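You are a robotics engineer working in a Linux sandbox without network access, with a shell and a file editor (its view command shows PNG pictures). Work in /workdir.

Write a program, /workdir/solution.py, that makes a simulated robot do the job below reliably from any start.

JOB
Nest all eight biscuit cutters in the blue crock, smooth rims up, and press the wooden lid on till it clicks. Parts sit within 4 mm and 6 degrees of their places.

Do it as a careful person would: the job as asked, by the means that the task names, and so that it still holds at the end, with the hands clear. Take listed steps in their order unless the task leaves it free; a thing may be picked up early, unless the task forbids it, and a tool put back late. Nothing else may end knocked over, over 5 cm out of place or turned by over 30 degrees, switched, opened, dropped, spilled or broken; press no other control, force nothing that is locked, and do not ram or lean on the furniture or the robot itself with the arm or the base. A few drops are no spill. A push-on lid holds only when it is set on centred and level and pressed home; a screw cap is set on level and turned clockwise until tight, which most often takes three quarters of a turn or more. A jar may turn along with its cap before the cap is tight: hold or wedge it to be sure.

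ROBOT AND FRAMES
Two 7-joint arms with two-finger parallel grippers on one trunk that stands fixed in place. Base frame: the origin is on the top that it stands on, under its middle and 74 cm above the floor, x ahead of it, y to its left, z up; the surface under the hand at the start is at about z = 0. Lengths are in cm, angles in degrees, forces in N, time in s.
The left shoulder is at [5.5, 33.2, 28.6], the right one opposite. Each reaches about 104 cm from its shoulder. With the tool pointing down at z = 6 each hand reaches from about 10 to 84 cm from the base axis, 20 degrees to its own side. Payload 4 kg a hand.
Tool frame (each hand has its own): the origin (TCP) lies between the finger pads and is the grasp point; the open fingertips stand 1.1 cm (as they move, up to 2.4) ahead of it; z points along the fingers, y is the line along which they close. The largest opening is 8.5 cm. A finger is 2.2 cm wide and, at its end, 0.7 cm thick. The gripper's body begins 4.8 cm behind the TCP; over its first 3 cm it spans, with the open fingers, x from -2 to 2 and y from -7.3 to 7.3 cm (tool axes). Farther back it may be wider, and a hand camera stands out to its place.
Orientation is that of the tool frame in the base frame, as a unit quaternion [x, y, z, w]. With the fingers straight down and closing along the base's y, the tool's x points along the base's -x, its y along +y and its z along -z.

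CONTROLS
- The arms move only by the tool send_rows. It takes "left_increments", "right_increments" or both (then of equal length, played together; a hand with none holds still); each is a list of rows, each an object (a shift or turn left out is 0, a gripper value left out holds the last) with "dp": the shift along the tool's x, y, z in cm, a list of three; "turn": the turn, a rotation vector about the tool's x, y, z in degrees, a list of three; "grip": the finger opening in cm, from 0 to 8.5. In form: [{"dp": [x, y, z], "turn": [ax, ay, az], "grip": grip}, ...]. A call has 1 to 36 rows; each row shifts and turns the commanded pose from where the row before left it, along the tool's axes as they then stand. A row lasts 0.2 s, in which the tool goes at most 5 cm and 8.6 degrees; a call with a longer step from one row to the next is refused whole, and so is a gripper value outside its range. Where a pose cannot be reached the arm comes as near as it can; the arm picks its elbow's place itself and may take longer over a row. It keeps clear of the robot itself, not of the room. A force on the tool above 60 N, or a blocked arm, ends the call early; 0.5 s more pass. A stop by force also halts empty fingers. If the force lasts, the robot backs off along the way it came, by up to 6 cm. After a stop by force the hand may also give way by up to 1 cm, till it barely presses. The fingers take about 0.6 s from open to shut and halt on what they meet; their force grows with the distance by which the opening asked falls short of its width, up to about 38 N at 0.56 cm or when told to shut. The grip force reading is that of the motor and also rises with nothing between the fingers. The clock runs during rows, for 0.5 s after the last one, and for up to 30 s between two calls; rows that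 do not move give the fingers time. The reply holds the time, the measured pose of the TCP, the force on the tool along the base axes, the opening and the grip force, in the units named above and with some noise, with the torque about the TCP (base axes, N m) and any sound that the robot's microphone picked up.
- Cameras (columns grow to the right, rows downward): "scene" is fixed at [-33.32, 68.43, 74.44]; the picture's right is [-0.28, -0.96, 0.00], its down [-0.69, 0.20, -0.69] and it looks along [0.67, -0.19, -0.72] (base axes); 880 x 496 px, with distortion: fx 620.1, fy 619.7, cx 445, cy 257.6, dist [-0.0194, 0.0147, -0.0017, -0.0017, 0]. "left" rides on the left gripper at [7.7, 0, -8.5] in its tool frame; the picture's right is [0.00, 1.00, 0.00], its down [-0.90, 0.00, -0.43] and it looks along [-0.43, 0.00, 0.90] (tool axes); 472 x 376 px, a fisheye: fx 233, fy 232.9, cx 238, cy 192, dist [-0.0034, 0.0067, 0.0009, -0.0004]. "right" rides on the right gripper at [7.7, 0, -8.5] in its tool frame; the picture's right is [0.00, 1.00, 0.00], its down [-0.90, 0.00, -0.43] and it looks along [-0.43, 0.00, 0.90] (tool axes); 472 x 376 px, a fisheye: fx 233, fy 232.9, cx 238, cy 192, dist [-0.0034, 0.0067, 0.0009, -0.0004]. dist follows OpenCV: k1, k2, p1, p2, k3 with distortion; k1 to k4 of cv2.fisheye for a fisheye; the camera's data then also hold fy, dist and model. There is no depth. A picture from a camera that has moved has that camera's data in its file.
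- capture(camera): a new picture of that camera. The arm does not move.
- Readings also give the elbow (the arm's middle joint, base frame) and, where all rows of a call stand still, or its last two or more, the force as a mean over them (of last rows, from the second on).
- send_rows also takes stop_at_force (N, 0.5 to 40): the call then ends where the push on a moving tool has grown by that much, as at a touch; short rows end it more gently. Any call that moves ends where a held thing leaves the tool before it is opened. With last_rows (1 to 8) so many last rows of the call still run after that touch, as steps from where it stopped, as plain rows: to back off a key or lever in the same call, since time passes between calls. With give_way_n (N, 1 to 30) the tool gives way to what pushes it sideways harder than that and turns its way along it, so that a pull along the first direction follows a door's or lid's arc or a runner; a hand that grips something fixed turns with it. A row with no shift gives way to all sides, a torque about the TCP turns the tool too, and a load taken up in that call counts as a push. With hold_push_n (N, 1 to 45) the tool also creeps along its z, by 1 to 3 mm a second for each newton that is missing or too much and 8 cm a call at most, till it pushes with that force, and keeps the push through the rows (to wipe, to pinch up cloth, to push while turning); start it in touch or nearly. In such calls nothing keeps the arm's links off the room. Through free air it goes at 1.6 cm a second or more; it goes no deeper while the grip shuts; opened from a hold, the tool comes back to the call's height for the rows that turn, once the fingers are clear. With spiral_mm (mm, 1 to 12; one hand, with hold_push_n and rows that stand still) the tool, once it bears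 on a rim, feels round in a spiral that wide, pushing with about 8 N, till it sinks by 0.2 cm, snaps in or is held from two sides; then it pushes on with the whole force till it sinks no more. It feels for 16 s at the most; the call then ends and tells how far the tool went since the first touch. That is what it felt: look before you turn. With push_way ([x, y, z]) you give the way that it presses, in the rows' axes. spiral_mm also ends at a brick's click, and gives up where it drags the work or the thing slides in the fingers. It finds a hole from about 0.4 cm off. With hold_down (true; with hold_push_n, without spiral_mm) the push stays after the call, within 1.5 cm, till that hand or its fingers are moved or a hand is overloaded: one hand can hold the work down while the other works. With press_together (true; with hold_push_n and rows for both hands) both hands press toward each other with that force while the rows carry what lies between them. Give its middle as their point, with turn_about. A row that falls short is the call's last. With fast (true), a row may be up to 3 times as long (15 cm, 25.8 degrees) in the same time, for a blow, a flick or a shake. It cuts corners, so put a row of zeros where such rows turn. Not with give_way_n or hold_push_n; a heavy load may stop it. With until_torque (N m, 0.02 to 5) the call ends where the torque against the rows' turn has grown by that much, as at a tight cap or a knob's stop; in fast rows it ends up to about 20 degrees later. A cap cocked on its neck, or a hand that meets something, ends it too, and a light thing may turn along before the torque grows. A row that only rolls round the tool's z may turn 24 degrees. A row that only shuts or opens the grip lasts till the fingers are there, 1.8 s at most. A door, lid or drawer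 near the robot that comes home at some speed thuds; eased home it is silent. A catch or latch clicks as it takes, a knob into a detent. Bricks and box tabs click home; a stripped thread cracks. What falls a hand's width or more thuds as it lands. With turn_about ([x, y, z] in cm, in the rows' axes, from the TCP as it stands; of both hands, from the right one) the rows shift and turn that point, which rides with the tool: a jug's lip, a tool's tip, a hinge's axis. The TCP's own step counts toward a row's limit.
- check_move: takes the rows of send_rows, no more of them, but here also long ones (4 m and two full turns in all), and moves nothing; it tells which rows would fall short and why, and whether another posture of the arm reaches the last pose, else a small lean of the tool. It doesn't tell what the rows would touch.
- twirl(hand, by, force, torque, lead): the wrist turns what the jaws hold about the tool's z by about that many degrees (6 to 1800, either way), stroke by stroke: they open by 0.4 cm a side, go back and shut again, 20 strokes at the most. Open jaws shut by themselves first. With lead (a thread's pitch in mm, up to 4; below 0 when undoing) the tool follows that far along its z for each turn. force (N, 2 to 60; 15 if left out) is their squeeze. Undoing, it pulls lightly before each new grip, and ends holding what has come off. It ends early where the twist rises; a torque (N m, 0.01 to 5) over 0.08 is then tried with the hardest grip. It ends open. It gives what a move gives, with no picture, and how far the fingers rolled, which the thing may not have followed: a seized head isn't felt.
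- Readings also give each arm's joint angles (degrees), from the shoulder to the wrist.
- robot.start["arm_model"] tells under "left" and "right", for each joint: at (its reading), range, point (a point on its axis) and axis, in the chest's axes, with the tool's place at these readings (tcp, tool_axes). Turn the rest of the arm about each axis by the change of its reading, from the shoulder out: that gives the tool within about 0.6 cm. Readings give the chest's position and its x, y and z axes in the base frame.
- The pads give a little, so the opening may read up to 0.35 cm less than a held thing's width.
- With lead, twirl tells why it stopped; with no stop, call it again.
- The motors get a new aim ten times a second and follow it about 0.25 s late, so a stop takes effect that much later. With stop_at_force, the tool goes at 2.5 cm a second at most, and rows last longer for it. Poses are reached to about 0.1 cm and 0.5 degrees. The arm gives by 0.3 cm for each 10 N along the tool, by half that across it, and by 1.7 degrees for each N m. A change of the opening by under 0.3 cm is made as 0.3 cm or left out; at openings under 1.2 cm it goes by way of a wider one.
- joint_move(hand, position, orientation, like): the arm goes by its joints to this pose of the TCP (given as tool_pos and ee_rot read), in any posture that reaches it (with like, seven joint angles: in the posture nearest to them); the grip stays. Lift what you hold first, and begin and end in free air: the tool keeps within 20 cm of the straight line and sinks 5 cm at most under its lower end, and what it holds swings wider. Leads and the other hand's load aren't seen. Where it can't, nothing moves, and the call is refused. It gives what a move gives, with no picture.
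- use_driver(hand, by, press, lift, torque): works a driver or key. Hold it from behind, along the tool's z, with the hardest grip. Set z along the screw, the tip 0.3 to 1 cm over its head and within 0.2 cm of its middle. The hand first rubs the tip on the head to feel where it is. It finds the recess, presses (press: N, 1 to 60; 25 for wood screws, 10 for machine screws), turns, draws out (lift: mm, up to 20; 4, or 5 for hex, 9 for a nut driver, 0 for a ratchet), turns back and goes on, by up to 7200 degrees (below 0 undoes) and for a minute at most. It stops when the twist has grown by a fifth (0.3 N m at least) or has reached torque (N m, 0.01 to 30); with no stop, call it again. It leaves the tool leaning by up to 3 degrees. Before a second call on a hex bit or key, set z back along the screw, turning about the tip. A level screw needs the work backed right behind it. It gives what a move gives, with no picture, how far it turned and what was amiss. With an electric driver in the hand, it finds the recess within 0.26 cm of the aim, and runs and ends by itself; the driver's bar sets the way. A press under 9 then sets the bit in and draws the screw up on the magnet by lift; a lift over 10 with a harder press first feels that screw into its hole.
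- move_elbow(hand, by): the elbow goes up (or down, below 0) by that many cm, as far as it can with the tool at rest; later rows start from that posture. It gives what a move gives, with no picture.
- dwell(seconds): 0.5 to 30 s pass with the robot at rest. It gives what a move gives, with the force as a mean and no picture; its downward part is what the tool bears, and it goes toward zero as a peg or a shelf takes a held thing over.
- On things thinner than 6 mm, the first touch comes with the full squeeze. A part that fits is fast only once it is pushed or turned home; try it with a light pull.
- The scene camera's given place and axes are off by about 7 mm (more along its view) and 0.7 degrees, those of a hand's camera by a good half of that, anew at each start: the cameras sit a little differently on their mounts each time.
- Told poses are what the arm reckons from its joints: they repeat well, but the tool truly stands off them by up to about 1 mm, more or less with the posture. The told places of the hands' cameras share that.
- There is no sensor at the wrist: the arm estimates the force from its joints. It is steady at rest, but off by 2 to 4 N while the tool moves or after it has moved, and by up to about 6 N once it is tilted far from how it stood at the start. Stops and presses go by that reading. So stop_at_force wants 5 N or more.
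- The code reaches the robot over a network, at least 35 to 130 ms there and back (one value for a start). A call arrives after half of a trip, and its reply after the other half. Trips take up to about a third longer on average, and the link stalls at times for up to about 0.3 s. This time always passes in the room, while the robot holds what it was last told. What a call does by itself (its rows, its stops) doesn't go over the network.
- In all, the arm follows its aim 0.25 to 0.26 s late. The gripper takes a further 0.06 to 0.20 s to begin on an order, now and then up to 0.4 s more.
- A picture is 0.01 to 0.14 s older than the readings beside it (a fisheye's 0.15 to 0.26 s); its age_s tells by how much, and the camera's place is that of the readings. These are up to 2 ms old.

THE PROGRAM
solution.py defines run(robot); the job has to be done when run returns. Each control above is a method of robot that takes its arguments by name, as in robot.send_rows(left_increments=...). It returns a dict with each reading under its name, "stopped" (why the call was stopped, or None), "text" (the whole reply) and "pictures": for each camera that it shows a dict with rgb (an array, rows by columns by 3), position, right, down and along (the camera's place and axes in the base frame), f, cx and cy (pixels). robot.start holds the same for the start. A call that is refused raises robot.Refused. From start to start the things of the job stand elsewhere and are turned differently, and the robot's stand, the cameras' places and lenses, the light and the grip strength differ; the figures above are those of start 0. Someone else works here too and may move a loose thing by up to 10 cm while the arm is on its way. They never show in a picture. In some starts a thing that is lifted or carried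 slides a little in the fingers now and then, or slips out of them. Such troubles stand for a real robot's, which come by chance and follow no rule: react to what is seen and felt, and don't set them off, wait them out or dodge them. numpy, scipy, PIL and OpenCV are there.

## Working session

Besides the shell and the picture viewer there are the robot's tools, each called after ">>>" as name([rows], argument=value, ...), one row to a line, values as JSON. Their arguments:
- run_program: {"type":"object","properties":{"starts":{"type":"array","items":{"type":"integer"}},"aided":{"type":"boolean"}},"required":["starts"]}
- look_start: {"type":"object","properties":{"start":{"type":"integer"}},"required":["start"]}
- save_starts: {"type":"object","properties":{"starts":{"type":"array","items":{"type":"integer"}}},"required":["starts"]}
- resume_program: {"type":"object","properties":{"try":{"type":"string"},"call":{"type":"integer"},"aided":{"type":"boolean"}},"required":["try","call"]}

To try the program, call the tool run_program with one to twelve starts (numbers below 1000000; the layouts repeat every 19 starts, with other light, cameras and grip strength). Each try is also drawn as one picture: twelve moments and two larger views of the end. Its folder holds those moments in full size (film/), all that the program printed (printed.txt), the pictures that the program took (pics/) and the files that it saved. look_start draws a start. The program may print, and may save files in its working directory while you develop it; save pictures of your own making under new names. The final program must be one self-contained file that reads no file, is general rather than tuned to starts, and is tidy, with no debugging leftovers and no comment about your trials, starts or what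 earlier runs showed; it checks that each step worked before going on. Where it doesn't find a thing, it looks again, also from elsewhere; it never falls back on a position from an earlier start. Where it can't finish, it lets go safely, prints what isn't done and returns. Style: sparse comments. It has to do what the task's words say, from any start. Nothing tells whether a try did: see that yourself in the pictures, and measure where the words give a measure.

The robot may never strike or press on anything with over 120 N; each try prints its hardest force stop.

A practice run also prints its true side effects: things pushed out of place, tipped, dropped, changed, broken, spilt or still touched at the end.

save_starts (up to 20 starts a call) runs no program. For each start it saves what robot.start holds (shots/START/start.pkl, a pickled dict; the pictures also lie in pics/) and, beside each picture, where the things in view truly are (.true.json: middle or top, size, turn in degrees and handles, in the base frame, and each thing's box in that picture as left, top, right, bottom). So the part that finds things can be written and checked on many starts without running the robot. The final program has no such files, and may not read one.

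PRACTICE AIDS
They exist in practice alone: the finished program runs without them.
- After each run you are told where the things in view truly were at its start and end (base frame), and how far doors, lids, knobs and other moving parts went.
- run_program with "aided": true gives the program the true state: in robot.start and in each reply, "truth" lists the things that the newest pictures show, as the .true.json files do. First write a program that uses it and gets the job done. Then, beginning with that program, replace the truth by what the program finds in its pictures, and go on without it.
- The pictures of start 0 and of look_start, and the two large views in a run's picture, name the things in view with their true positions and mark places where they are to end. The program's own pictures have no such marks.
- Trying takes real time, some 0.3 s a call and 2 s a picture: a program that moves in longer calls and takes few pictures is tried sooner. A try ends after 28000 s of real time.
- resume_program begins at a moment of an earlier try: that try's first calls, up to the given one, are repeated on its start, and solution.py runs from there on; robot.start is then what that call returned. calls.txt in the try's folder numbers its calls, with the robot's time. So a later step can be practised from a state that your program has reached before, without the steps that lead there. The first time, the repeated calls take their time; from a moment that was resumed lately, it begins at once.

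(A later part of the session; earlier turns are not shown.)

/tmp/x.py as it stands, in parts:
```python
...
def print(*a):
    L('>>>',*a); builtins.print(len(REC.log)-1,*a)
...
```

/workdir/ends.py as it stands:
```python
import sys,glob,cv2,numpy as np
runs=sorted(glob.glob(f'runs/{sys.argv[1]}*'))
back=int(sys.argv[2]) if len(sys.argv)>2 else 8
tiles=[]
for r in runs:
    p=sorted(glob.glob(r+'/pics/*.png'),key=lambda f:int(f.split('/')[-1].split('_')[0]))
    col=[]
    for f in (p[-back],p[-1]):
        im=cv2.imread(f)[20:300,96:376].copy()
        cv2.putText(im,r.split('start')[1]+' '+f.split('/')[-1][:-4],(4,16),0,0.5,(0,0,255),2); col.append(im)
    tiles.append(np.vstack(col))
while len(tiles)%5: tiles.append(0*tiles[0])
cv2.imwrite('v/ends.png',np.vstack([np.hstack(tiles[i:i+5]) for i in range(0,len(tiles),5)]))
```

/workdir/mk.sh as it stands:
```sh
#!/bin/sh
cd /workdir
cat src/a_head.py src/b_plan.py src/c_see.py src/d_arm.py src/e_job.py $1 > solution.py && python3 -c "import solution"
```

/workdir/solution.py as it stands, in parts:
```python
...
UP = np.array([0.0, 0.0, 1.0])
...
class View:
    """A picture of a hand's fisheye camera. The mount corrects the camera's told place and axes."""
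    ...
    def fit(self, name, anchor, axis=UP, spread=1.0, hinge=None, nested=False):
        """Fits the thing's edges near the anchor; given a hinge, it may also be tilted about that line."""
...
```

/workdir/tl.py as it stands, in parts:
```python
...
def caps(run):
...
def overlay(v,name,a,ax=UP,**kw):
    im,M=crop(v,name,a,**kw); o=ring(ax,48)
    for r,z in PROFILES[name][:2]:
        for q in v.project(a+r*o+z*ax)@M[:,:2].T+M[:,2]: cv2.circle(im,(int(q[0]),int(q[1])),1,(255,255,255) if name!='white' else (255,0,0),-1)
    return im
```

>>> run_program(starts=[200,201,202,203,204,205,206,207,208,209])

```text
start 200: the program ran to its end; ended at 394 s after 271 calls; force stops 0; side effects: none; picture: runs/021_start200/film.png
truly, at the start (base frame, cm): stoneware crock middle [20.6, 35.6, 2.2], turned -1.0 degrees; white biscuit cutter middle [45.1, 23.5, 1.6], turned -102.0 degrees; teal biscuit cutter middle [43.0, 37.7, 1.6], turned 89.0 degrees; green biscuit cutter middle [39.3, 9.6, 1.6], turned 52.0 degrees; yellow biscuit cutter middle [24.3, 18.9, 1.6], turned -127.0 degrees; orange biscuit cutter middle [27.2, -2.4, 1.6], turned 42.0 degrees; red biscuit cutter middle [33.7, 21.2, 1.6], turned 88.0 degrees; pink biscuit cutter middle [18.5, 7.3, 1.6], turned -178.0 degrees; purple biscuit cutter middle [28.4, 27.0, 1.6], turned 113.0 degrees; wooden lid middle [52.0, 3.9, 1.8], turned -170.0 degrees; gingerbread door gable middle [42.4, -13.8, 5.2], turned -90.0 degrees; gingerbread side wall middle [38.6, -13.8, 3.6], turned -90.0 degrees; gingerbread side wall middle [34.8, -13.8, 3.6], turned -90.0 degrees; gingerbread back gable middle [46.2, -13.8, 5.2], turned -90.0 degrees; wall biscuit holder middle [40.5, -13.8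, 0.9], turned -90.0 degrees; gingerbread roof panel middle [27.0, -13.8, 1.1], turned 0.0 degrees
truly, at the end (base frame, cm): stoneware crock middle [20.6, 35.6, 2.2], turned -1.0 degrees; white biscuit cutter middle [20.7, 35.6, 2.6], turned -65.0 degrees; teal biscuit cutter middle [20.8, 35.7, 2.6], turned 104.0 degrees; green biscuit cutter middle [20.8, 35.7, 2.6], turned 53.0 degrees; yellow biscuit cutter middle [20.8, 35.8, 2.6], turned -127.0 degrees; orange biscuit cutter middle [20.7, 35.8, 2.6], turned -168.0 degrees; red biscuit cutter middle [20.7, 35.8, 2.6], turned 88.0 degrees; pink biscuit cutter middle [20.8, 35.8, 2.6], turned -177.0 degrees; purple biscuit cutter middle [20.7, 35.8, 2.6], turned 113.0 degrees; wooden lid middle [20.6, 35.6, 5.4], turned -169.0 degrees
All eight cutters are nested and the lid has clicked home.

start 201: the program ran to its end; ended at 383 s after 272 calls; force stops 0; side effects: none; picture: runs/021_start201/film.png
truly, at the start (base frame, cm): stoneware crock middle [36.2, 13.7, 2.2], turned -91.0 degrees; white biscuit cutter middle [51.8, 29.4, 1.6], turned -80.0 degrees; teal biscuit cutter middle [36.0, 33.5, 1.6], turned -123.0 degrees; green biscuit cutter middle [17.8, 5.0, 1.6], turned -116.0 degrees; yellow biscuit cutter middle [15.9, 29.1, 1.6], turned 43.0 degrees; orange biscuit cutter middle [29.9, -5.0, 1.6], turned -91.0 degrees; red biscuit cutter middle [26.3, 38.9, 1.6], turned 120.0 degrees; pink biscuit cutter middle [21.9, 18.6, 1.6], turned 130.0 degrees; purple biscuit cutter middle [44.8, 20.9, 1.6], turned 62.0 degrees; wooden lid middle [54.5, 9.1, 1.8], turned 111.0 degrees; gingerbread door gable middle [42.4, -18.8, 5.2], turned -90.0 degrees; gingerbread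 back gable middle [46.2, -18.8, 5.2], turned -90.0 degrees; gingerbread side wall middle [38.6, -18.8, 3.6], turned -90.0 degrees; gingerbread side wall middle [34.8, -18.8, 3.6], turned -90.0 degrees; wall biscuit holder middle [40.5, -18.8, 0.9], turned -90.0 degrees; gingerbread roof panel middle [27.0, -18.8, 1.1], turned 0.0 degrees
truly, at the end (base frame, cm): stoneware crock middle [36.1, 13.5, 2.2], turned -91.0 degrees; white biscuit cutter middle [36.2, 13.5, 2.6], turned -81.0 degrees; teal biscuit cutter middle [36.2, 13.5, 2.6], turned -122.0 degrees; green biscuit cutter middle [36.1, 13.5, 2.6], turned -116.0 degrees; yellow biscuit cutter middle [36.0, 13.4, 2.6], turned 44.0 degrees; orange biscuit cutter middle [36.1, 13.5, 2.6], turned -90.0 degrees; red biscuit cutter middle [36.1, 13.4, 2.6], turned 117.0 degrees; pink biscuit cutter middle [36.2, 13.4, 2.6], turned 131.0 degrees; purple biscuit cutter middle [36.2, 13.4, 2.6], turned 67.0 degrees; wooden lid middle [36.1, 13.5, 5.4], turned 111.0 degrees; gingerbread side wall middle [34.8, -18.8, 3.6], turned -90.0 degrees; gingerbread side wall middle [38.6, -18.8, 3.6], turned -90.0 degrees; gingerbread door gable middle [42.4, -18.8, 5.2], turned -90.0 degrees; gingerbread back gable middle [46.2, -18.8, 5.2], turned -90.0 degrees; wall biscuit holder middle [40.5, -18.8, 0.9], turned -90.0 degrees; gingerbread roof panel middle [27.0, -18.8, 1.1], turned 0.0 degrees
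All eight cutters are nested and the lid has clicked home.

start 202: the program ran to its end; ended at 399 s after 271 calls; force stops 0; side effects: none; picture: runs/021_start202/film.png
truly, at the start (base frame, cm): stoneware crock middle [42.1, 14.5, 2.2], turned 171.0 degrees; white biscuit cutter middle [59.5, 31.2, 1.6], turned -6.0 degrees; teal biscuit cutter middle [36.8, 37.1, 1.6], turned 147.0 degrees; green biscuit cutter middle [22.8, 2.1, 1.6], turned 31.0 degrees; yellow biscuit cutter middle [24.8, 38.3, 1.6], turned 49.0 degrees; orange biscuit cutter middle [36.4, -4.9, 1.6], turned -113.0 degrees; red biscuit cutter middle [44.5, 26.3, 1.6], turned 37.0 degrees; pink biscuit cutter middle [14.4, 16.3, 1.6], turned 175.0 degrees; purple biscuit cutter middle [20.8, 21.6, 1.6], turned 38.0 degrees; wooden lid middle [51.9, -0.6, 1.8], turned -166.0 degrees; gingerbread door gable middle [42.4, -18.8, 5.2], turned -90.0 degrees; gingerbread side wall middle [38.6, -18.8, 3.6], turned -90.0 degrees; gingerbread side wall middle [34.8, -18.8, 3.6], turned -90.0 degrees; gingerbread back gable middle [46.2, -18.8, 5.2], turned -90.0 degrees; wall biscuit holder middle [40.5, -18.8, 0.9], turned -90.0 degrees; gingerbread roof panel middle [27.0, -18.8, 1.1], turned 0.0 degrees
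truly, at the end (base frame, cm): stoneware crock middle [42.1, 14.4, 2.2], turned 171.0 degrees; white biscuit cutter middle [42.1, 14.4, 2.6], turned -30.0 degrees; teal biscuit cutter middle [42.1, 14.5, 2.6], turned 116.0 degrees; green biscuit cutter middle [42.1, 14.6, 2.6], turned 31.0 degrees; yellow biscuit cutter middle [42.1, 14.5, 2.6], turned 50.0 degrees; orange biscuit cutter middle [42.1, 14.5, 2.6], turned -113.0 degrees; red biscuit cutter middle [42.0, 14.6, 2.6], turned 36.0 degrees; pink biscuit cutter middle [42.1, 14.5, 2.6], turned 174.0 degrees; purple biscuit cutter middle [42.1, 14.5, 2.6], turned 39.0 degrees; wooden lid middle [42.1, 14.4, 5.4], turned -166.0 degrees; gingerbread door gable middle [42.4, -18.8, 5.2], turned -90.0 degrees; gingerbread back gable middle [46.2, -18.8, 5.2], turned -90.0 degrees; gingerbread side wall middle [38.6, -18.8, 3.6], turned -90.0 degrees; gingerbread side wall middle [34.8, -18.8, 3.6], turned -90.0 degrees; wall biscuit holder middle [40.5, -18.8, 0.9], turned -90.0 degrees; gingerbread roof panel middle [27.0, -18.8, 1.1], turned 0.0 degrees
All eight cutters are nested and the lid has clicked home.

start 203: the program ran to its end; ended at 413 s after 284 calls; force stops 0; side effects: none; picture: runs/021_start203/film.png
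truly, at the start (base frame, cm): stoneware crock middle [33.7, 41.5, 2.2], turned -93.0 degrees; white biscuit cutter middle [52.4, 39.1, 1.6], turned 38.0 degrees; teal biscuit cutter middle [42.8, 56.2, 1.6], turned 107.0 degrees; green biscuit cutter middle [35.4, 14.4, 1.6], turned -56.0 degrees; yellow biscuit cutter middle [24.9, 52.7, 1.6], turned 102.0 degrees; orange biscuit cutter middle [30.6, 30.4, 1.6], turned -178.0 degrees; red biscuit cutter middle [18.6, 39.7, 1.6], turned 109.0 degrees; pink biscuit cutter middle [11.7, 47.2, 1.6], turned 63.0 degrees; purple biscuit cutter middle [25.2, 13.4, 1.6], turned 6.0 degrees; wooden lid middle [50.0, 17.4, 1.8], turned 0.0 degrees; gingerbread door gable middle [42.4, 1.2, 5.2], turned -90.0 degrees; gingerbread side wall middle [38.6, 1.2, 3.6], turned -90.0 degrees; gingerbread side wall middle [34.8, 1.2, 3.6], turned -90.0 degrees; gingerbread back gable middle [46.2, 1.2, 5.2], turned -90.0 degrees; wall biscuit holder middle [40.5, 1.2, 0.9], turned -90.0 degrees; gingerbread roof panel middle [27.0, 1.2, 1.1], turned 0.0 degrees
truly, at the end (base frame, cm): stoneware crock middle [33.8, 41.6, 2.2], turned -93.0 degrees; wooden lid middle [33.8, 41.6, 5.4], turned -30.0 degrees; orange lollipop middle [34.8, -40.2, 3.4], turned -90.0 degrees; striped candy stick middle [24.0, -21.0, 1.2], turned 0.0 degrees; slate platter middle [37.0, -21.0, 1.2], turned -90.0 degrees; stick rest middle [24.0, -21.0, 0.6], turned -90.0 degrees; gingerbread roof panel middle [27.0, -43.2, 1.1], turned 0.0 degrees; gingerbread side wall middle [34.8, 1.2, 3.6], turned -90.0 degrees; garden biscuit holder middle [40.5, -43.2, 1.2], turned -90.0 degrees; gingerbread roof panel middle [27.0, 1.2, 1.1], turned 0.0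 degrees; gingerbread side wall middle [38.6, 1.2, 3.6], turned -90.0 degrees; gingerbread door gable middle [42.4, 1.2, 5.2], turned -90.0 degrees; gingerbread leaflet middle [63.4, -21.0, 13.3], turned -90.0 degrees; wall biscuit holder middle [40.5, 1.2, 0.9], turned -90.0 degrees
All eight cutters are nested and the lid has clicked home.

start 204: the program ran to its end; ended at 397 s after 277 calls; force stops 0; side effects: none; picture: runs/021_start204/film.png
truly, at the start (base frame, cm): stoneware crock middle [33.8, 18.3, 2.2], turned -73.0 degrees; white biscuit cutter middle [54.6, 31.8, 1.6], turned 85.0 degrees; teal biscuit cutter middle [39.7, 34.4, 1.6], turned -85.0 degrees; green biscuit cutter middle [49.9, -3.0, 1.6], turned -75.0 degrees; yellow biscuit cutter middle [29.5, 34.1, 1.6], turned -175.0 degrees; orange biscuit cutter middle [25.8, -6.1, 1.6], turned -79.0 degrees; red biscuit cutter middle [20.1, 38.8, 1.6], turned -85.0 degrees; pink biscuit cutter middle [40.1, 4.8, 1.6], turned -80.0 degrees; purple biscuit cutter middle [10.0, 21.4, 1.6], turned -81.0 degrees; wooden lid middle [59.9, 12.1, 1.8], turned 77.0 degrees; gingerbread door gable middle [42.4, -18.8, 5.2], turned -90.0 degrees; gingerbread side wall middle [38.6, -18.8, 3.6], turned -90.0 degrees; gingerbread side wall middle [34.8, -18.8, 3.6], turned -90.0 degrees; gingerbread back gable middle [46.2, -18.8, 5.2], turned -90.0 degrees; wall biscuit holder middle [40.5, -18.8, 0.9], turned -90.0 degrees; gingerbread roof panel middle [27.0, -18.8, 1.1], turned 0.0 degrees
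truly, at the end (base frame, cm): stoneware crock middle [33.8, 18.2, 2.2], turned -73.0 degrees; white biscuit cutter middle [33.9, 18.2, 2.6], turned 60.0 degrees; teal biscuit cutter middle [33.8, 18.2, 2.6], turned -90.0 degrees; green biscuit cutter middle [33.8, 18.1, 2.6], turned -75.0 degrees; yellow biscuit cutter middle [33.9, 18.2, 2.6], turned -174.0 degrees; orange biscuit cutter middle [33.8, 18.3, 2.6], turned -81.0 degrees; red biscuit cutter middle [33.9, 18.2, 2.6], turned -84.0 degrees; pink biscuit cutter middle [33.9, 18.2, 2.6], turned -80.0 degrees; purple biscuit cutter middle [33.8, 18.1, 2.6], turned -83.0 degrees; wooden lid middle [33.8, 18.2, 5.4], turned 77.0 degrees; gingerbread side wall middle [34.8, -18.8, 3.6], turned -90.0 degrees; gingerbread side wall middle [38.6, -18.8, 3.6], turned -90.0 degrees; gingerbread door gable middle [42.4, -18.8, 5.2], turned -90.0 degrees; wall biscuit holder middle [40.5, -18.8, 0.9], turned -90.0 degrees; gingerbread back gable middle [46.2, -18.8, 5.2], turned -90.0 degrees; gingerbread roof panel middle [27.0, -18.8, 1.1], turned 0.0 degrees
All eight cutters are nested and the lid has clicked home.

start 205: the program ran to its end; ended at 445 s after 311 calls; force stops 0; side effects: none; picture: runs/021_start205/film.png
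truly, at the start (base frame, cm): stoneware crock middle [10.0, 64.4, 2.2], turned -28.0 degrees; white biscuit cutter middle [51.7, 57.4, 1.6], turned 108.0 degrees; teal biscuit cutter middle [37.2, 54.4, 1.6], turned 29.0 degrees; green biscuit cutter middle [54.4, 43.1, 1.6], turned 22.0 degrees; yellow biscuit cutter middle [22.7, 62.4, 1.6], turned -159.0 degrees; orange biscuit cutter middle [20.4, 39.0, 1.6], turned 32.0 degrees; red biscuit cutter middle [31.9, 30.8, 1.6], turned 68.0 degrees; pink biscuit cutter middle [40.8, 64.2, 1.6], turned -72.0 degrees; purple biscuit cutter middle [33.5, 41.2, 1.6], turned 152.0 degrees; wooden lid middle [53.7, 29.8, 1.8], turned 101.0 degrees; gingerbread door gable middle [42.4, 11.2, 5.2], turned -90.0 degrees; gingerbread side wall middle [38.6, 11.2, 3.6], turned -90.0 degrees; gingerbread side wall middle [34.8, 11.2, 3.6], turned -90.0 degrees; gingerbread back gable middle [46.2, 11.2, 5.2], turned -90.0 degrees; wall biscuit holder middle [40.5, 11.2, 0.9], turned -90.0 degrees; gingerbread roof panel middle [27.0, 11.2, 1.1], turned 0.0 degrees
truly, at the end (base frame, cm): stoneware crock middle [9.9, 64.1, 2.2], turned -28.0 degrees; wooden lid middle [9.9, 64.1, 5.4], turned 101.0 degrees; orange lollipop middle [34.8, -30.2, 3.4], turned -90.0 degrees; gingerbread roof panel middle [27.0, -33.2, 1.1], turned 0.0 degrees; garden biscuit holder middle [40.5, -33.2, 1.2], turned -90.0 degrees; striped candy stick middle [24.0, -11.0, 1.2], turned 0.0 degrees; slate platter middle [37.0, -11.0, 1.2], turned -90.0 degrees; stick rest middle [24.0, -11.0, 0.6], turned -90.0 degrees
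Trying again: orange has slid too far in the fingers
All eight cutters are nested and the lid has clicked home.

start 206: the program ran to its end; ended at 440 s after 317 calls; force stops 0; side effects: none; picture: runs/021_start206/film.png
truly, at the start (base frame, cm): stoneware crock middle [33.6, 16.8, 2.2], turned -92.0 degrees; white biscuit cutter middle [48.8, 21.9, 1.6], turned 4.0 degrees; teal biscuit cutter middle [16.6, 29.8, 1.6], turned 173.0 degrees; green biscuit cutter middle [28.9, 2.9, 1.6], turned 103.0 degrees; yellow biscuit cutter middle [34.0, 37.5, 1.6], turned 108.0 degrees; orange biscuit cutter middle [33.5, 28.6, 1.6], turned -159.0 degrees; red biscuit cutter middle [17.4, 10.7, 1.6], turned 60.0 degrees; pink biscuit cutter middle [42.2, 7.1, 1.6], turned -163.0 degrees; purple biscuit cutter middle [22.6, -4.8, 1.6], turned 176.0 degrees; wooden lid middle [54.7, -1.0, 1.8], turned -55.0 degrees; gingerbread door gable middle [42.4, -18.8, 5.2], turned -90.0 degrees; gingerbread side wall middle [38.6, -18.8, 3.6], turned -90.0 degrees; gingerbread side wall middle [34.8, -18.8, 3.6], turned -90.0 degrees; gingerbread back gable middle [46.2, -18.8, 5.2], turned -90.0 degrees; wall biscuit holder middle [40.5, -18.8, 0.9], turned -90.0 degrees; gingerbread roof panel middle [27.0, -18.8, 1.1], turned 0.0 degrees
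truly, at the end (base frame, cm): stoneware crock middle [33.6, 16.8, 2.2], turned -92.0 degrees; white biscuit cutter middle [33.6, 16.9, 2.6], turned 7.0 degrees; teal biscuit cutter middle [33.6, 16.8, 2.6], turned 172.0 degrees; green biscuit cutter middle [33.5, 16.8, 2.6], turned 103.0 degrees; yellow biscuit cutter middle [33.6, 16.8, 2.6], turned 78.0 degrees; orange biscuit cutter middle [33.6, 16.8, 2.6], turned -160.0 degrees; red biscuit cutter middle [33.5, 16.8, 2.6], turned 58.0 degrees; pink biscuit cutter middle [33.5, 16.8, 2.6], turned -163.0 degrees; purple biscuit cutter middle [33.4, 16.9, 2.6], turned 178.0 degrees; wooden lid middle [33.6, 16.8, 5.4], turned -55.0 degrees; gingerbread side wall middle [34.8, -18.8, 3.6], turned -90.0 degrees; gingerbread side wall middle [38.6, -18.8, 3.6], turned -90.0 degrees; gingerbread door gable middle [42.4, -18.8, 5.2], turned -90.0 degrees; wall biscuit holder middle [40.5, -18.8, 0.9], turned -90.0 degrees; gingerbread roof panel middle [27.0, -18.8, 1.1], turned 0.0 degrees; gingerbread back gable middle [46.2, -18.8, 5.2], turned -90.0 degrees
Trying again: the fingers met something on the way to green
Trying again: orange has slid too far in the fingers
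All eight cutters are nested and the lid has clicked home.

start 207: the program ran to its end; ended at 388 s after 286 calls; force stops 0; side effects: none; picture: runs/021_start207/film.png
truly, at the start (base frame, cm): stoneware crock middle [37.7, 20.2, 2.2], turned -110.0 degrees; white biscuit cutter middle [58.4, 30.9, 1.6], turned 145.0 degrees; teal biscuit cutter middle [31.9, 36.8, 1.6], turned 122.0 degrees; green biscuit cutter middle [25.0, 14.7, 1.6], turned -9.0 degrees; yellow biscuit cutter middle [16.1, 23.8, 1.6], turned -70.0 degrees; orange biscuit cutter middle [25.7, 25.6, 1.6], turned 64.0 degrees; red biscuit cutter middle [30.5, -1.2, 1.6], turned -3.0 degrees; pink biscuit cutter middle [25.0, 7.0, 1.6], turned -15.0 degrees; purple biscuit cutter middle [16.1, 3.7, 1.6], turned 12.0 degrees; wooden lid middle [54.9, 4.7, 1.8], turned -102.0 degrees; gingerbread door gable middle [42.4, -18.8, 5.2], turned -90.0 degrees; gingerbread side wall middle [38.6, -18.8, 3.6], turned -90.0 degrees; gingerbread side wall middle [34.8, -18.8, 3.6], turned -90.0 degrees; gingerbread back gable middle [46.2, -18.8, 5.2], turned -90.0 degrees; wall biscuit holder middle [40.5, -18.8, 0.9], turned -90.0 degrees; gingerbread roof panel middle [27.0, -18.8, 1.1], turned 0.0 degrees
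truly, at the end (base frame, cm): stoneware crock middle [37.8, 20.3, 2.2], turned -110.0 degrees; white biscuit cutter middle [37.7, 20.2, 2.6], turned 138.0 degrees; teal biscuit cutter middle [37.7, 20.4, 2.6], turned 121.0 degrees; green biscuit cutter middle [37.8, 20.3, 2.6], turned -8.0 degrees; yellow biscuit cutter middle [37.9, 20.3, 2.6], turned -68.0 degrees; orange biscuit cutter middle [37.8, 20.2, 2.6], turned 62.0 degrees; red biscuit cutter middle [37.7, 20.1, 2.6], turned -4.0 degrees; pink biscuit cutter middle [37.8, 20.1, 2.6], turned -17.0 degrees; purple biscuit cutter middle [37.7, 20.1, 2.6], turned 11.0 degrees; wooden lid middle [37.8, 20.3, 5.4], turned -102.0 degrees; gingerbread door gable middle [42.4, -18.8, 5.2], turned -90.0 degrees; gingerbread side wall middle [38.6, -18.8, 3.6], turned -90.0 degrees; gingerbread side wall middle [34.8, -18.8, 3.6], turned -90.0 degrees; gingerbread back gable middle [46.2, -18.8, 5.2], turned -90.0 degrees; wall biscuit holder middle [40.5, -18.8, 0.9], turned -90.0 degrees; gingerbread roof panel middle [27.0, -18.8, 1.1], turned 0.0 degrees
Trying again: the fingers missed red
All eight cutters are nested and the lid has clicked home.

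start 208: the program ran to its end; ended at 360 s after 267 calls; force stops 0; side effects: none; picture: runs/021_start208/film.png
truly, at the start (base frame, cm): stoneware crock middle [37.6, 39.6, 2.2], turned -180.0 degrees; white biscuit cutter middle [56.5, 47.4, 1.6], turned 111.0 degrees; teal biscuit cutter middle [33.0, 57.4, 1.6], turned -15.0 degrees; green biscuit cutter middle [31.7, 27.0, 1.6], turned -102.0 degrees; yellow biscuit cutter middle [15.2, 56.6, 1.6], turned 50.0 degrees; orange biscuit cutter middle [27.0, 44.0, 1.6], turned 171.0 degrees; red biscuit cutter middle [43.2, 57.9, 1.6], turned -139.0 degrees; pink biscuit cutter middle [20.9, 30.5, 1.6], turned 137.0 degrees; purple biscuit cutter middle [48.0, 42.2, 1.6], turned -107.0 degrees; wooden lid middle [53.5, 30.8, 1.8], turned 122.0 degrees; gingerbread door gable middle [42.4, 11.2, 5.2], turned -90.0 degrees; gingerbread side wall middle [38.6, 11.2, 3.6], turned -90.0 degrees; gingerbread side wall middle [34.8, 11.2, 3.6], turned -90.0 degrees; gingerbread back gable middle [46.2, 11.2, 5.2], turned -90.0 degrees; wall biscuit holder middle [40.5, 11.2, 0.9], turned -90.0 degrees; gingerbread roof panel middle [27.0, 11.2, 1.1], turned 0.0 degrees
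truly, at the end (base frame, cm): stoneware crock middle [37.6, 39.6, 2.2], turned -180.0 degrees; wooden lid middle [37.6, 39.6, 5.4], turned 114.0 degrees; gingerbread side wall middle [34.8, 11.2, 3.6], turned -90.0 degrees; gingerbread side wall middle [38.6, 11.2, 3.6], turned -90.0 degrees; gingerbread door gable middle [42.4, 11.2, 5.2], turned -90.0 degrees; gingerbread roof panel middle [27.0, 11.2, 1.1], turned 0.0 degrees; wall biscuit holder middle [40.5, 11.2, 0.9], turned -90.0 degrees; gingerbread back gable middle [46.2, 11.2, 5.2], turned -90.0 degrees; orange lollipop middle [34.8, -30.2, 3.4], turned -90.0 degrees; gingerbread roof panel middle [27.0, -33.2, 1.1], turned 0.0 degrees; garden biscuit holder middle [40.5, -33.2, 1.2], turned -90.0 degrees; striped candy stick middle [24.0, -11.0, 1.2], turned 0.0 degrees; slate platter middle [37.0, -11.0, 1.2], turned -90.0 degrees; stick rest middle [24.0, -11.0, 0.6], turned -90.0 degrees
All eight cutters are nested and the lid has clicked home.

start 209: the program ran to its end; ended at 352 s after 267 calls; force stops 0; side effects: none; picture: runs/021_start209/film.png
truly, at the start (base frame, cm): stoneware crock middle [35.1, 54.3, 2.2], turned 81.0 degrees; white biscuit cutter middle [49.0, 60.1, 1.6], turned 137.0 degrees; teal biscuit cutter middle [31.7, 70.2, 1.6], turned 90.0 degrees; green biscuit cutter middle [7.3, 42.8, 1.6], turned -176.0 degrees; yellow biscuit cutter middle [22.4, 64.0, 1.6], turned 107.0 degrees; orange biscuit cutter middle [22.2, 40.5, 1.6], turned 141.0 degrees; red biscuit cutter middle [7.1, 67.2, 1.6], turned 140.0 degrees; pink biscuit cutter middle [49.8, 39.9, 1.6], turned -14.0 degrees; purple biscuit cutter middle [25.3, 32.9, 1.6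], turned -165.0 degrees; wooden lid middle [39.2, 33.3, 1.8], turned 161.0 degrees; gingerbread door gable middle [37.4, 16.2, 5.2], turned -90.0 degrees; gingerbread back gable middle [41.2, 16.2, 5.2], turned -90.0 degrees; gingerbread side wall middle [33.6, 16.2, 3.6], turned -90.0 degrees; gingerbread side wall middle [29.8, 16.2, 3.6], turned -90.0 degrees; gingerbread leaflet middle [58.4, -6.0, 13.3], turned -90.0 degrees; slate platter middle [32.0, -6.0, 1.2], turned -90.0 degrees
truly, at the end (base frame, cm): stoneware crock middle [35.1, 54.3, 2.2], turned 81.0 degrees; wooden lid middle [35.1, 54.3, 5.4], turned 161.0 degrees; orange lollipop middle [29.8, -25.2, 3.4], turned -90.0 degrees; garden biscuit holder middle [35.5, -28.2, 1.2], turned -90.0 degrees; gingerbread roof panel middle [22.0, -28.2, 1.1], turned 0.0 degrees; gingerbread side wall middle [29.8, 16.2, 3.6], turned -90.0 degrees; gingerbread side wall middle [33.6, 16.2, 3.6], turned -90.0 degrees; gingerbread door gable middle [37.4, 16.2, 5.2], turned -90.0 degrees; gingerbread back gable middle [41.2, 16.2, 5.2], turned -90.0 degrees; wall biscuit holder middle [35.5, 16.2, 0.9], turned -90.0 degrees; slate platter middle [32.0, -6.0, 1.2], turned -90.0 degrees; gingerbread roof panel middle [22.0, 16.2, 1.1], turned 0.0 degrees; striped candy stick middle [19.0, -6.0, 1.2], turned 0.0 degrees; stick rest middle [19.0, -6.0, 0.6], turned -90.0 degrees; gingerbread leaflet middle [58.4, -6.0, 13.3], turned -90.0 degrees
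All eight cutters are nested and the lid has clicked home.
```

```bash
cd /workdir; python3 ends.py 021; (cat dev_log.py) > /tmp/x.py; ./mk.sh /tmp/x.py; python3 - <<'E'
import cv2
im=cv2.imread('/workdir/v/ends.png'); cv2.imwrite('/workdir/v/ends.png',cv2.resize(im,None,fx=0.75,fy=0.75,interpolation=cv2.INTER_AREA))
E
```

```text
(no output)
```

View /workdir/v/ends.png

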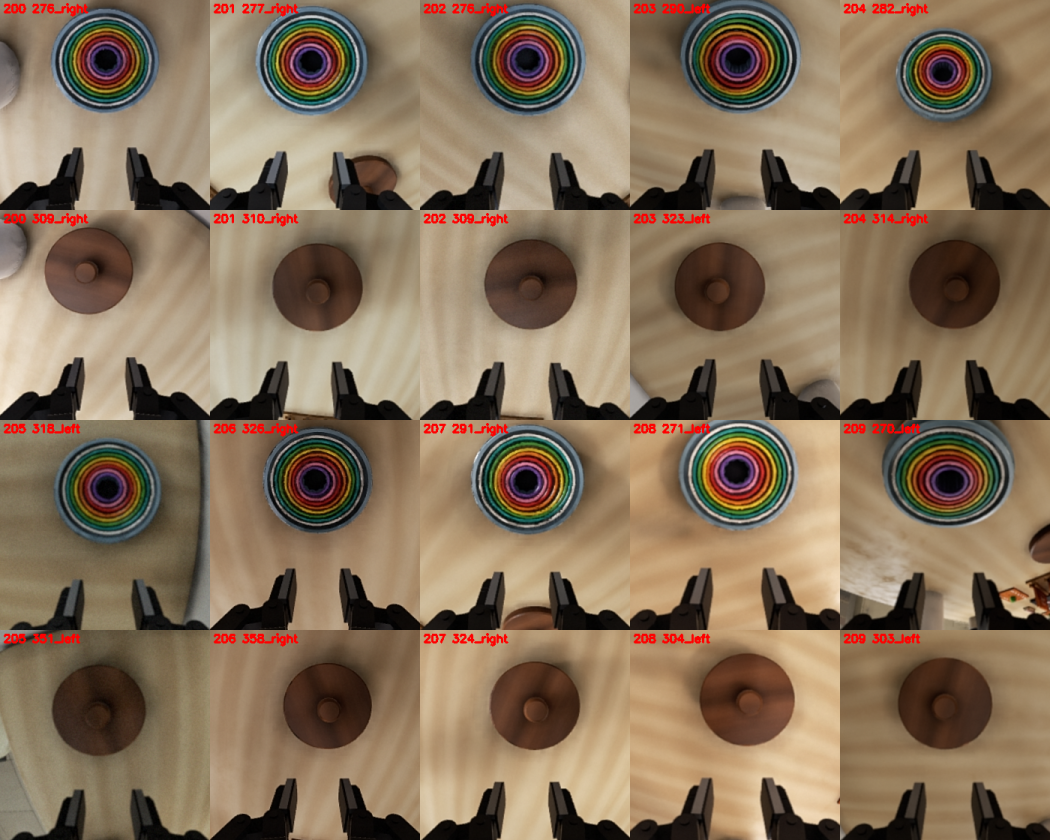

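>>> run_program(starts=[205,206], aided=true)

```text
start 205: the program ran to its end; ended at 480 s after 341 calls; force stops 0; side effects: none; picture: runs/022_start205/film.png
truly, at the start (base frame, cm): stoneware crock middle [10.0, 64.4, 2.2], turned -28.0 degrees; white biscuit cutter middle [51.7, 57.4, 1.6], turned 108.0 degrees; teal biscuit cutter middle [37.2, 54.4, 1.6], turned 29.0 degrees; green biscuit cutter middle [54.4, 43.1, 1.6], turned 22.0 degrees; yellow biscuit cutter middle [22.7, 62.4, 1.6], turned -159.0 degrees; orange biscuit cutter middle [20.4, 39.0, 1.6], turned 32.0 degrees; red biscuit cutter middle [31.9, 30.8, 1.6], turned 68.0 degrees; pink biscuit cutter middle [40.8, 64.2, 1.6], turned -72.0 degrees; purple biscuit cutter middle [33.5, 41.2, 1.6], turned 152.0 degrees; wooden lid middle [53.7, 29.8, 1.8], turned 101.0 degrees; gingerbread door gable middle [42.4, 11.2, 5.2], turned -90.0 degrees; gingerbread side wall middle [38.6, 11.2, 3.6], turned -90.0 degrees; gingerbread side wall middle [34.8, 11.2, 3.6], turned -90.0 degrees; gingerbread back gable middle [46.2, 11.2, 5.2], turned -90.0 degrees; wall biscuit holder middle [40.5, 11.2, 0.9], turned -90.0 degrees; gingerbread roof panel middle [27.0, 11.2, 1.1], turned 0.0 degrees
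truly, at the end (base frame, cm): stoneware crock middle [9.9, 64.2, 2.2], turned -28.0 degrees; wooden lid middle [9.9, 64.2, 5.4], turned 101.0 degrees; orange lollipop middle [34.8, -30.2, 3.4], turned -90.0 degrees; gingerbread roof panel middle [27.0, -33.2, 1.1], turned 0.0 degrees; garden biscuit holder middle [40.5, -33.2, 1.2], turned -90.0 degrees; striped candy stick middle [24.0, -11.0, 1.2], turned 0.0 degrees; slate platter middle [37.0, -11.0, 1.2], turned -90.0 degrees; stick rest middle [24.0, -11.0, 0.6], turned -90.0 degrees
158 Trying again: orange has slid too far in the fingers
272 Trying again: purple has slid too far in the fingers
341 All eight cutters are nested and the lid has clicked home.

start 206: the program ran to its end; ended at 497 s after 359 calls; force stops 0; side effects: none; picture: runs/022_start206/film.png
truly, at the start (base frame, cm): stoneware crock middle [33.6, 16.8, 2.2], turned -92.0 degrees; white biscuit cutter middle [48.8, 21.9, 1.6], turned 4.0 degrees; teal biscuit cutter middle [16.6, 29.8, 1.6], turned 173.0 degrees; green biscuit cutter middle [28.9, 2.9, 1.6], turned 103.0 degrees; yellow biscuit cutter middle [34.0, 37.5, 1.6], turned 108.0 degrees; orange biscuit cutter middle [33.5, 28.6, 1.6], turned -159.0 degrees; red biscuit cutter middle [17.4, 10.7, 1.6], turned 60.0 degrees; pink biscuit cutter middle [42.2, 7.1, 1.6], turned -163.0 degrees; purple biscuit cutter middle [22.6, -4.8, 1.6], turned 176.0 degrees; wooden lid middle [54.7, -1.0, 1.8], turned -55.0 degrees; gingerbread door gable middle [42.4, -18.8, 5.2], turned -90.0 degrees; gingerbread side wall middle [38.6, -18.8, 3.6], turned -90.0 degrees; gingerbread side wall middle [34.8, -18.8, 3.6], turned -90.0 degrees; gingerbread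 back gable middle [46.2, -18.8, 5.2], turned -90.0 degrees; wall biscuit holder middle [40.5, -18.8, 0.9], turned -90.0 degrees; gingerbread roof panel middle [27.0, -18.8, 1.1], turned 0.0 degrees
truly, at the end (base frame, cm): stoneware crock middle [33.6, 16.8, 2.2], turned -92.0 degrees; white biscuit cutter middle [33.5, 16.8, 2.6], turned 4.0 degrees; teal biscuit cutter middle [33.5, 16.9, 2.6], turned 172.0 degrees; green biscuit cutter middle [33.5, 17.0, 2.6], turned 105.0 degrees; yellow biscuit cutter middle [33.5, 16.8, 2.6], turned 78.0 degrees; orange biscuit cutter middle [33.6, 16.9, 2.6], turned -162.0 degrees; red biscuit cutter middle [33.6, 16.9, 2.6], turned 62.0 degrees; pink biscuit cutter middle [33.6, 16.9, 2.6], turned -159.0 degrees; purple biscuit cutter middle [33.7, 16.9, 2.6], turned -173.0 degrees; wooden lid middle [33.6, 16.8, 5.4], turned -55.0 degrees; gingerbread door gable middle [42.4, -18.8, 5.2], turned -90.0 degrees; gingerbread side wall middle [38.6, -18.8, 3.6], turned -90.0 degrees; gingerbread side wall middle [34.8, -18.8, 3.6], turned -90.0 degrees; gingerbread back gable middle [46.2, -18.8, 5.2], turned -90.0 degrees; wall biscuit holder middle [40.5, -18.8, 0.9], turned -90.0 degrees; gingerbread roof panel middle [27.0, -18.8, 1.1], turned 0.0 degrees
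149 Trying again: orange has slid too far in the fingers
176 Trying again: orange has slid too far in the fingers
283 Trying again: purple slipped out of the fingers
359 All eight cutters are nested and the lid has clicked home.
```

```bash
cd /workdir; cp final_021.py solution.py; grep -h -E 'HELD (orange|purple)|>>>' runs/022_start205/dev.txt runs/022_start206/dev.txt | cut -c1-150; cat > t42.py <<'E'
from tl import *
t=[]
for run,ii in(('022_start205',(151,158)),('022_start206',(140,149)),('022_start206',(167,176))):
    for c in [c for c in caps(run) if ii[0]-3<=c['i']<=ii[1] and c['hold']]:
        v=View(c['pic'],c['mount'],c['gain']); a=c['T']['orange']; f=v.fit('orange',a,UP,1.2)
        print(run,c['i'],c['tag'],'pitch',c['hold']['pitch'],f.anchor-a,round(f.score,2))
        t.append(np.vstack([overlay(v,'orange',f.anchor,size=200,margin=1.2),overlay(v,'orange',f.anchor,size=200,like=True,margin=1.2)])[...,::-1])
cv2.imwrite('v/x.png',np.hstack(t[:7]))
E
python3 t42.py
```

```text
      HELD orange raw [-0.2   0.13  0.4 ] s0.36  left [ 0.04 -0.04  0.03] 0
      HELD orange raw [-0.45  0.13  0.58] s0.33 SLID left [ 0.4   0.03 -0.53] 0
>>> Trying again: orange has slid too far in the fingers
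      HELD orange raw [ 0.05 -0.04 -0.05] s0.50  left [ 0.04 -0.01 -0.03] 0
      HELD orange raw [ 0.06 -0.04 -0.05] s0.46  left [-0.01 -0.03  0.02] 0
      HELD purple raw [ 0.03  0.   -0.04] s0.48  left [-0.01  0.03  0.02] 0
      HELD purple raw [ 0.54  0.03 -0.53] s0.39 SLID left [-0.44 -0.01  0.51] 0
>>> Trying again: purple has slid too far in the fingers
      HELD purple raw [-0.06  0.02  0.08] s0.46  left [-0.01  0.04 -0.04] 0
      HELD purple raw [ 0.03  0.01 -0.04] s0.42  left [ 0.02 -0.02  0.01] 0
>>> All eight cutters are nested and the lid has clicked home.
      HELD orange raw [ 0.31  0.08 -1.11] s0.51 SLID left [-0.32 -0.05  0.45] 0
>>> Trying again: orange has slid too far in the fingers
      HELD orange raw [-0.01 -0.01 -0.63] s0.53 SLID left [0.02 0.04 0.02] 0
>>> Trying again: orange has slid too far in the fingers
      HELD orange raw [-0.03 -0.01  0.01] s0.57  left [-0.07 -0.07  0.04] 0
      HELD orange raw [ 0.03  0.01 -0.04] s0.52  left [-0.01  0.    0.01] 0
>>> Trying again: purple slipped out of the fingers
      HELD purple raw [0.01 0.01 0.01] s0.54  left [-0.01 -0.05 -0.01] 0
      HELD purple raw [ 0.07  0.   -0.42] s0.52 SLID left [-0.04  0.05  0.12] 0
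>>> All eight cutters are nested and the lid has clicked home.
022_start205 150 pick/look pitch -30.0 [-0.12 -0.03 -0.03] 0.3
022_start205 155 line_up/look pitch -30.0 [-0.43 -0.26 -0.2 ] 0.36
022_start205 158 line_up/look pitch -30.0 [-0.74 -0.2  -0.29] 0.33
022_start206 144 pick/look pitch 0.0 [-0.16 -0.14 -0.36] 0.36
022_start206 149 line_up/look pitch 0.0 [0.07 0.04 0.11] 0.51
022_start206 171 pick/look pitch 0.0 [-0.02 -0.04  0.04] 0.42
022_start206 176 line_up/look pitch 0.0 [-0.01  0.09  0.11] 0.53
```

View /workdir/v/x.png

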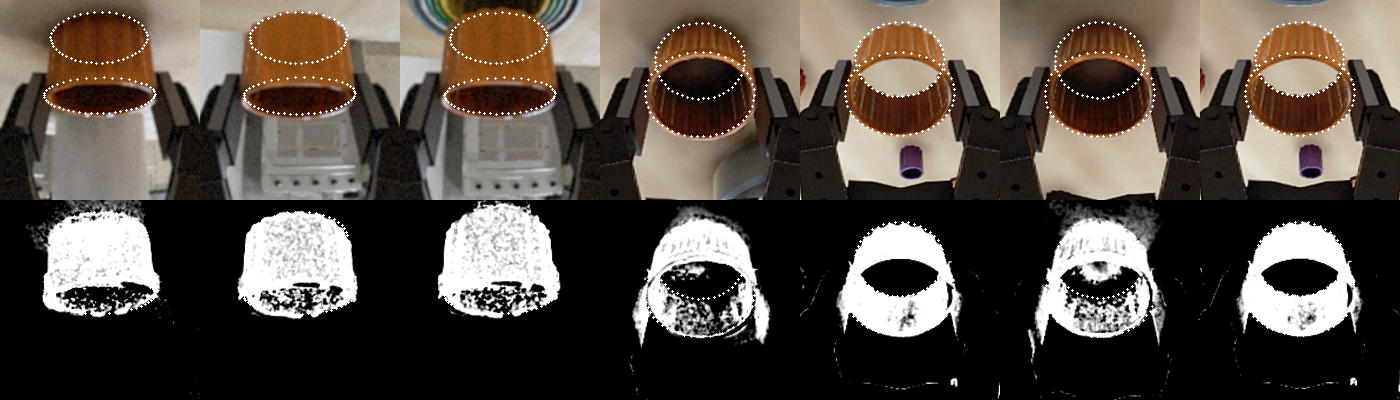

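```bash
cd /workdir; ./mk.sh; cmp solution.py final_021.py && cmp solution.py runs/021_start200/solution.py && echo same
```

```text
same
```

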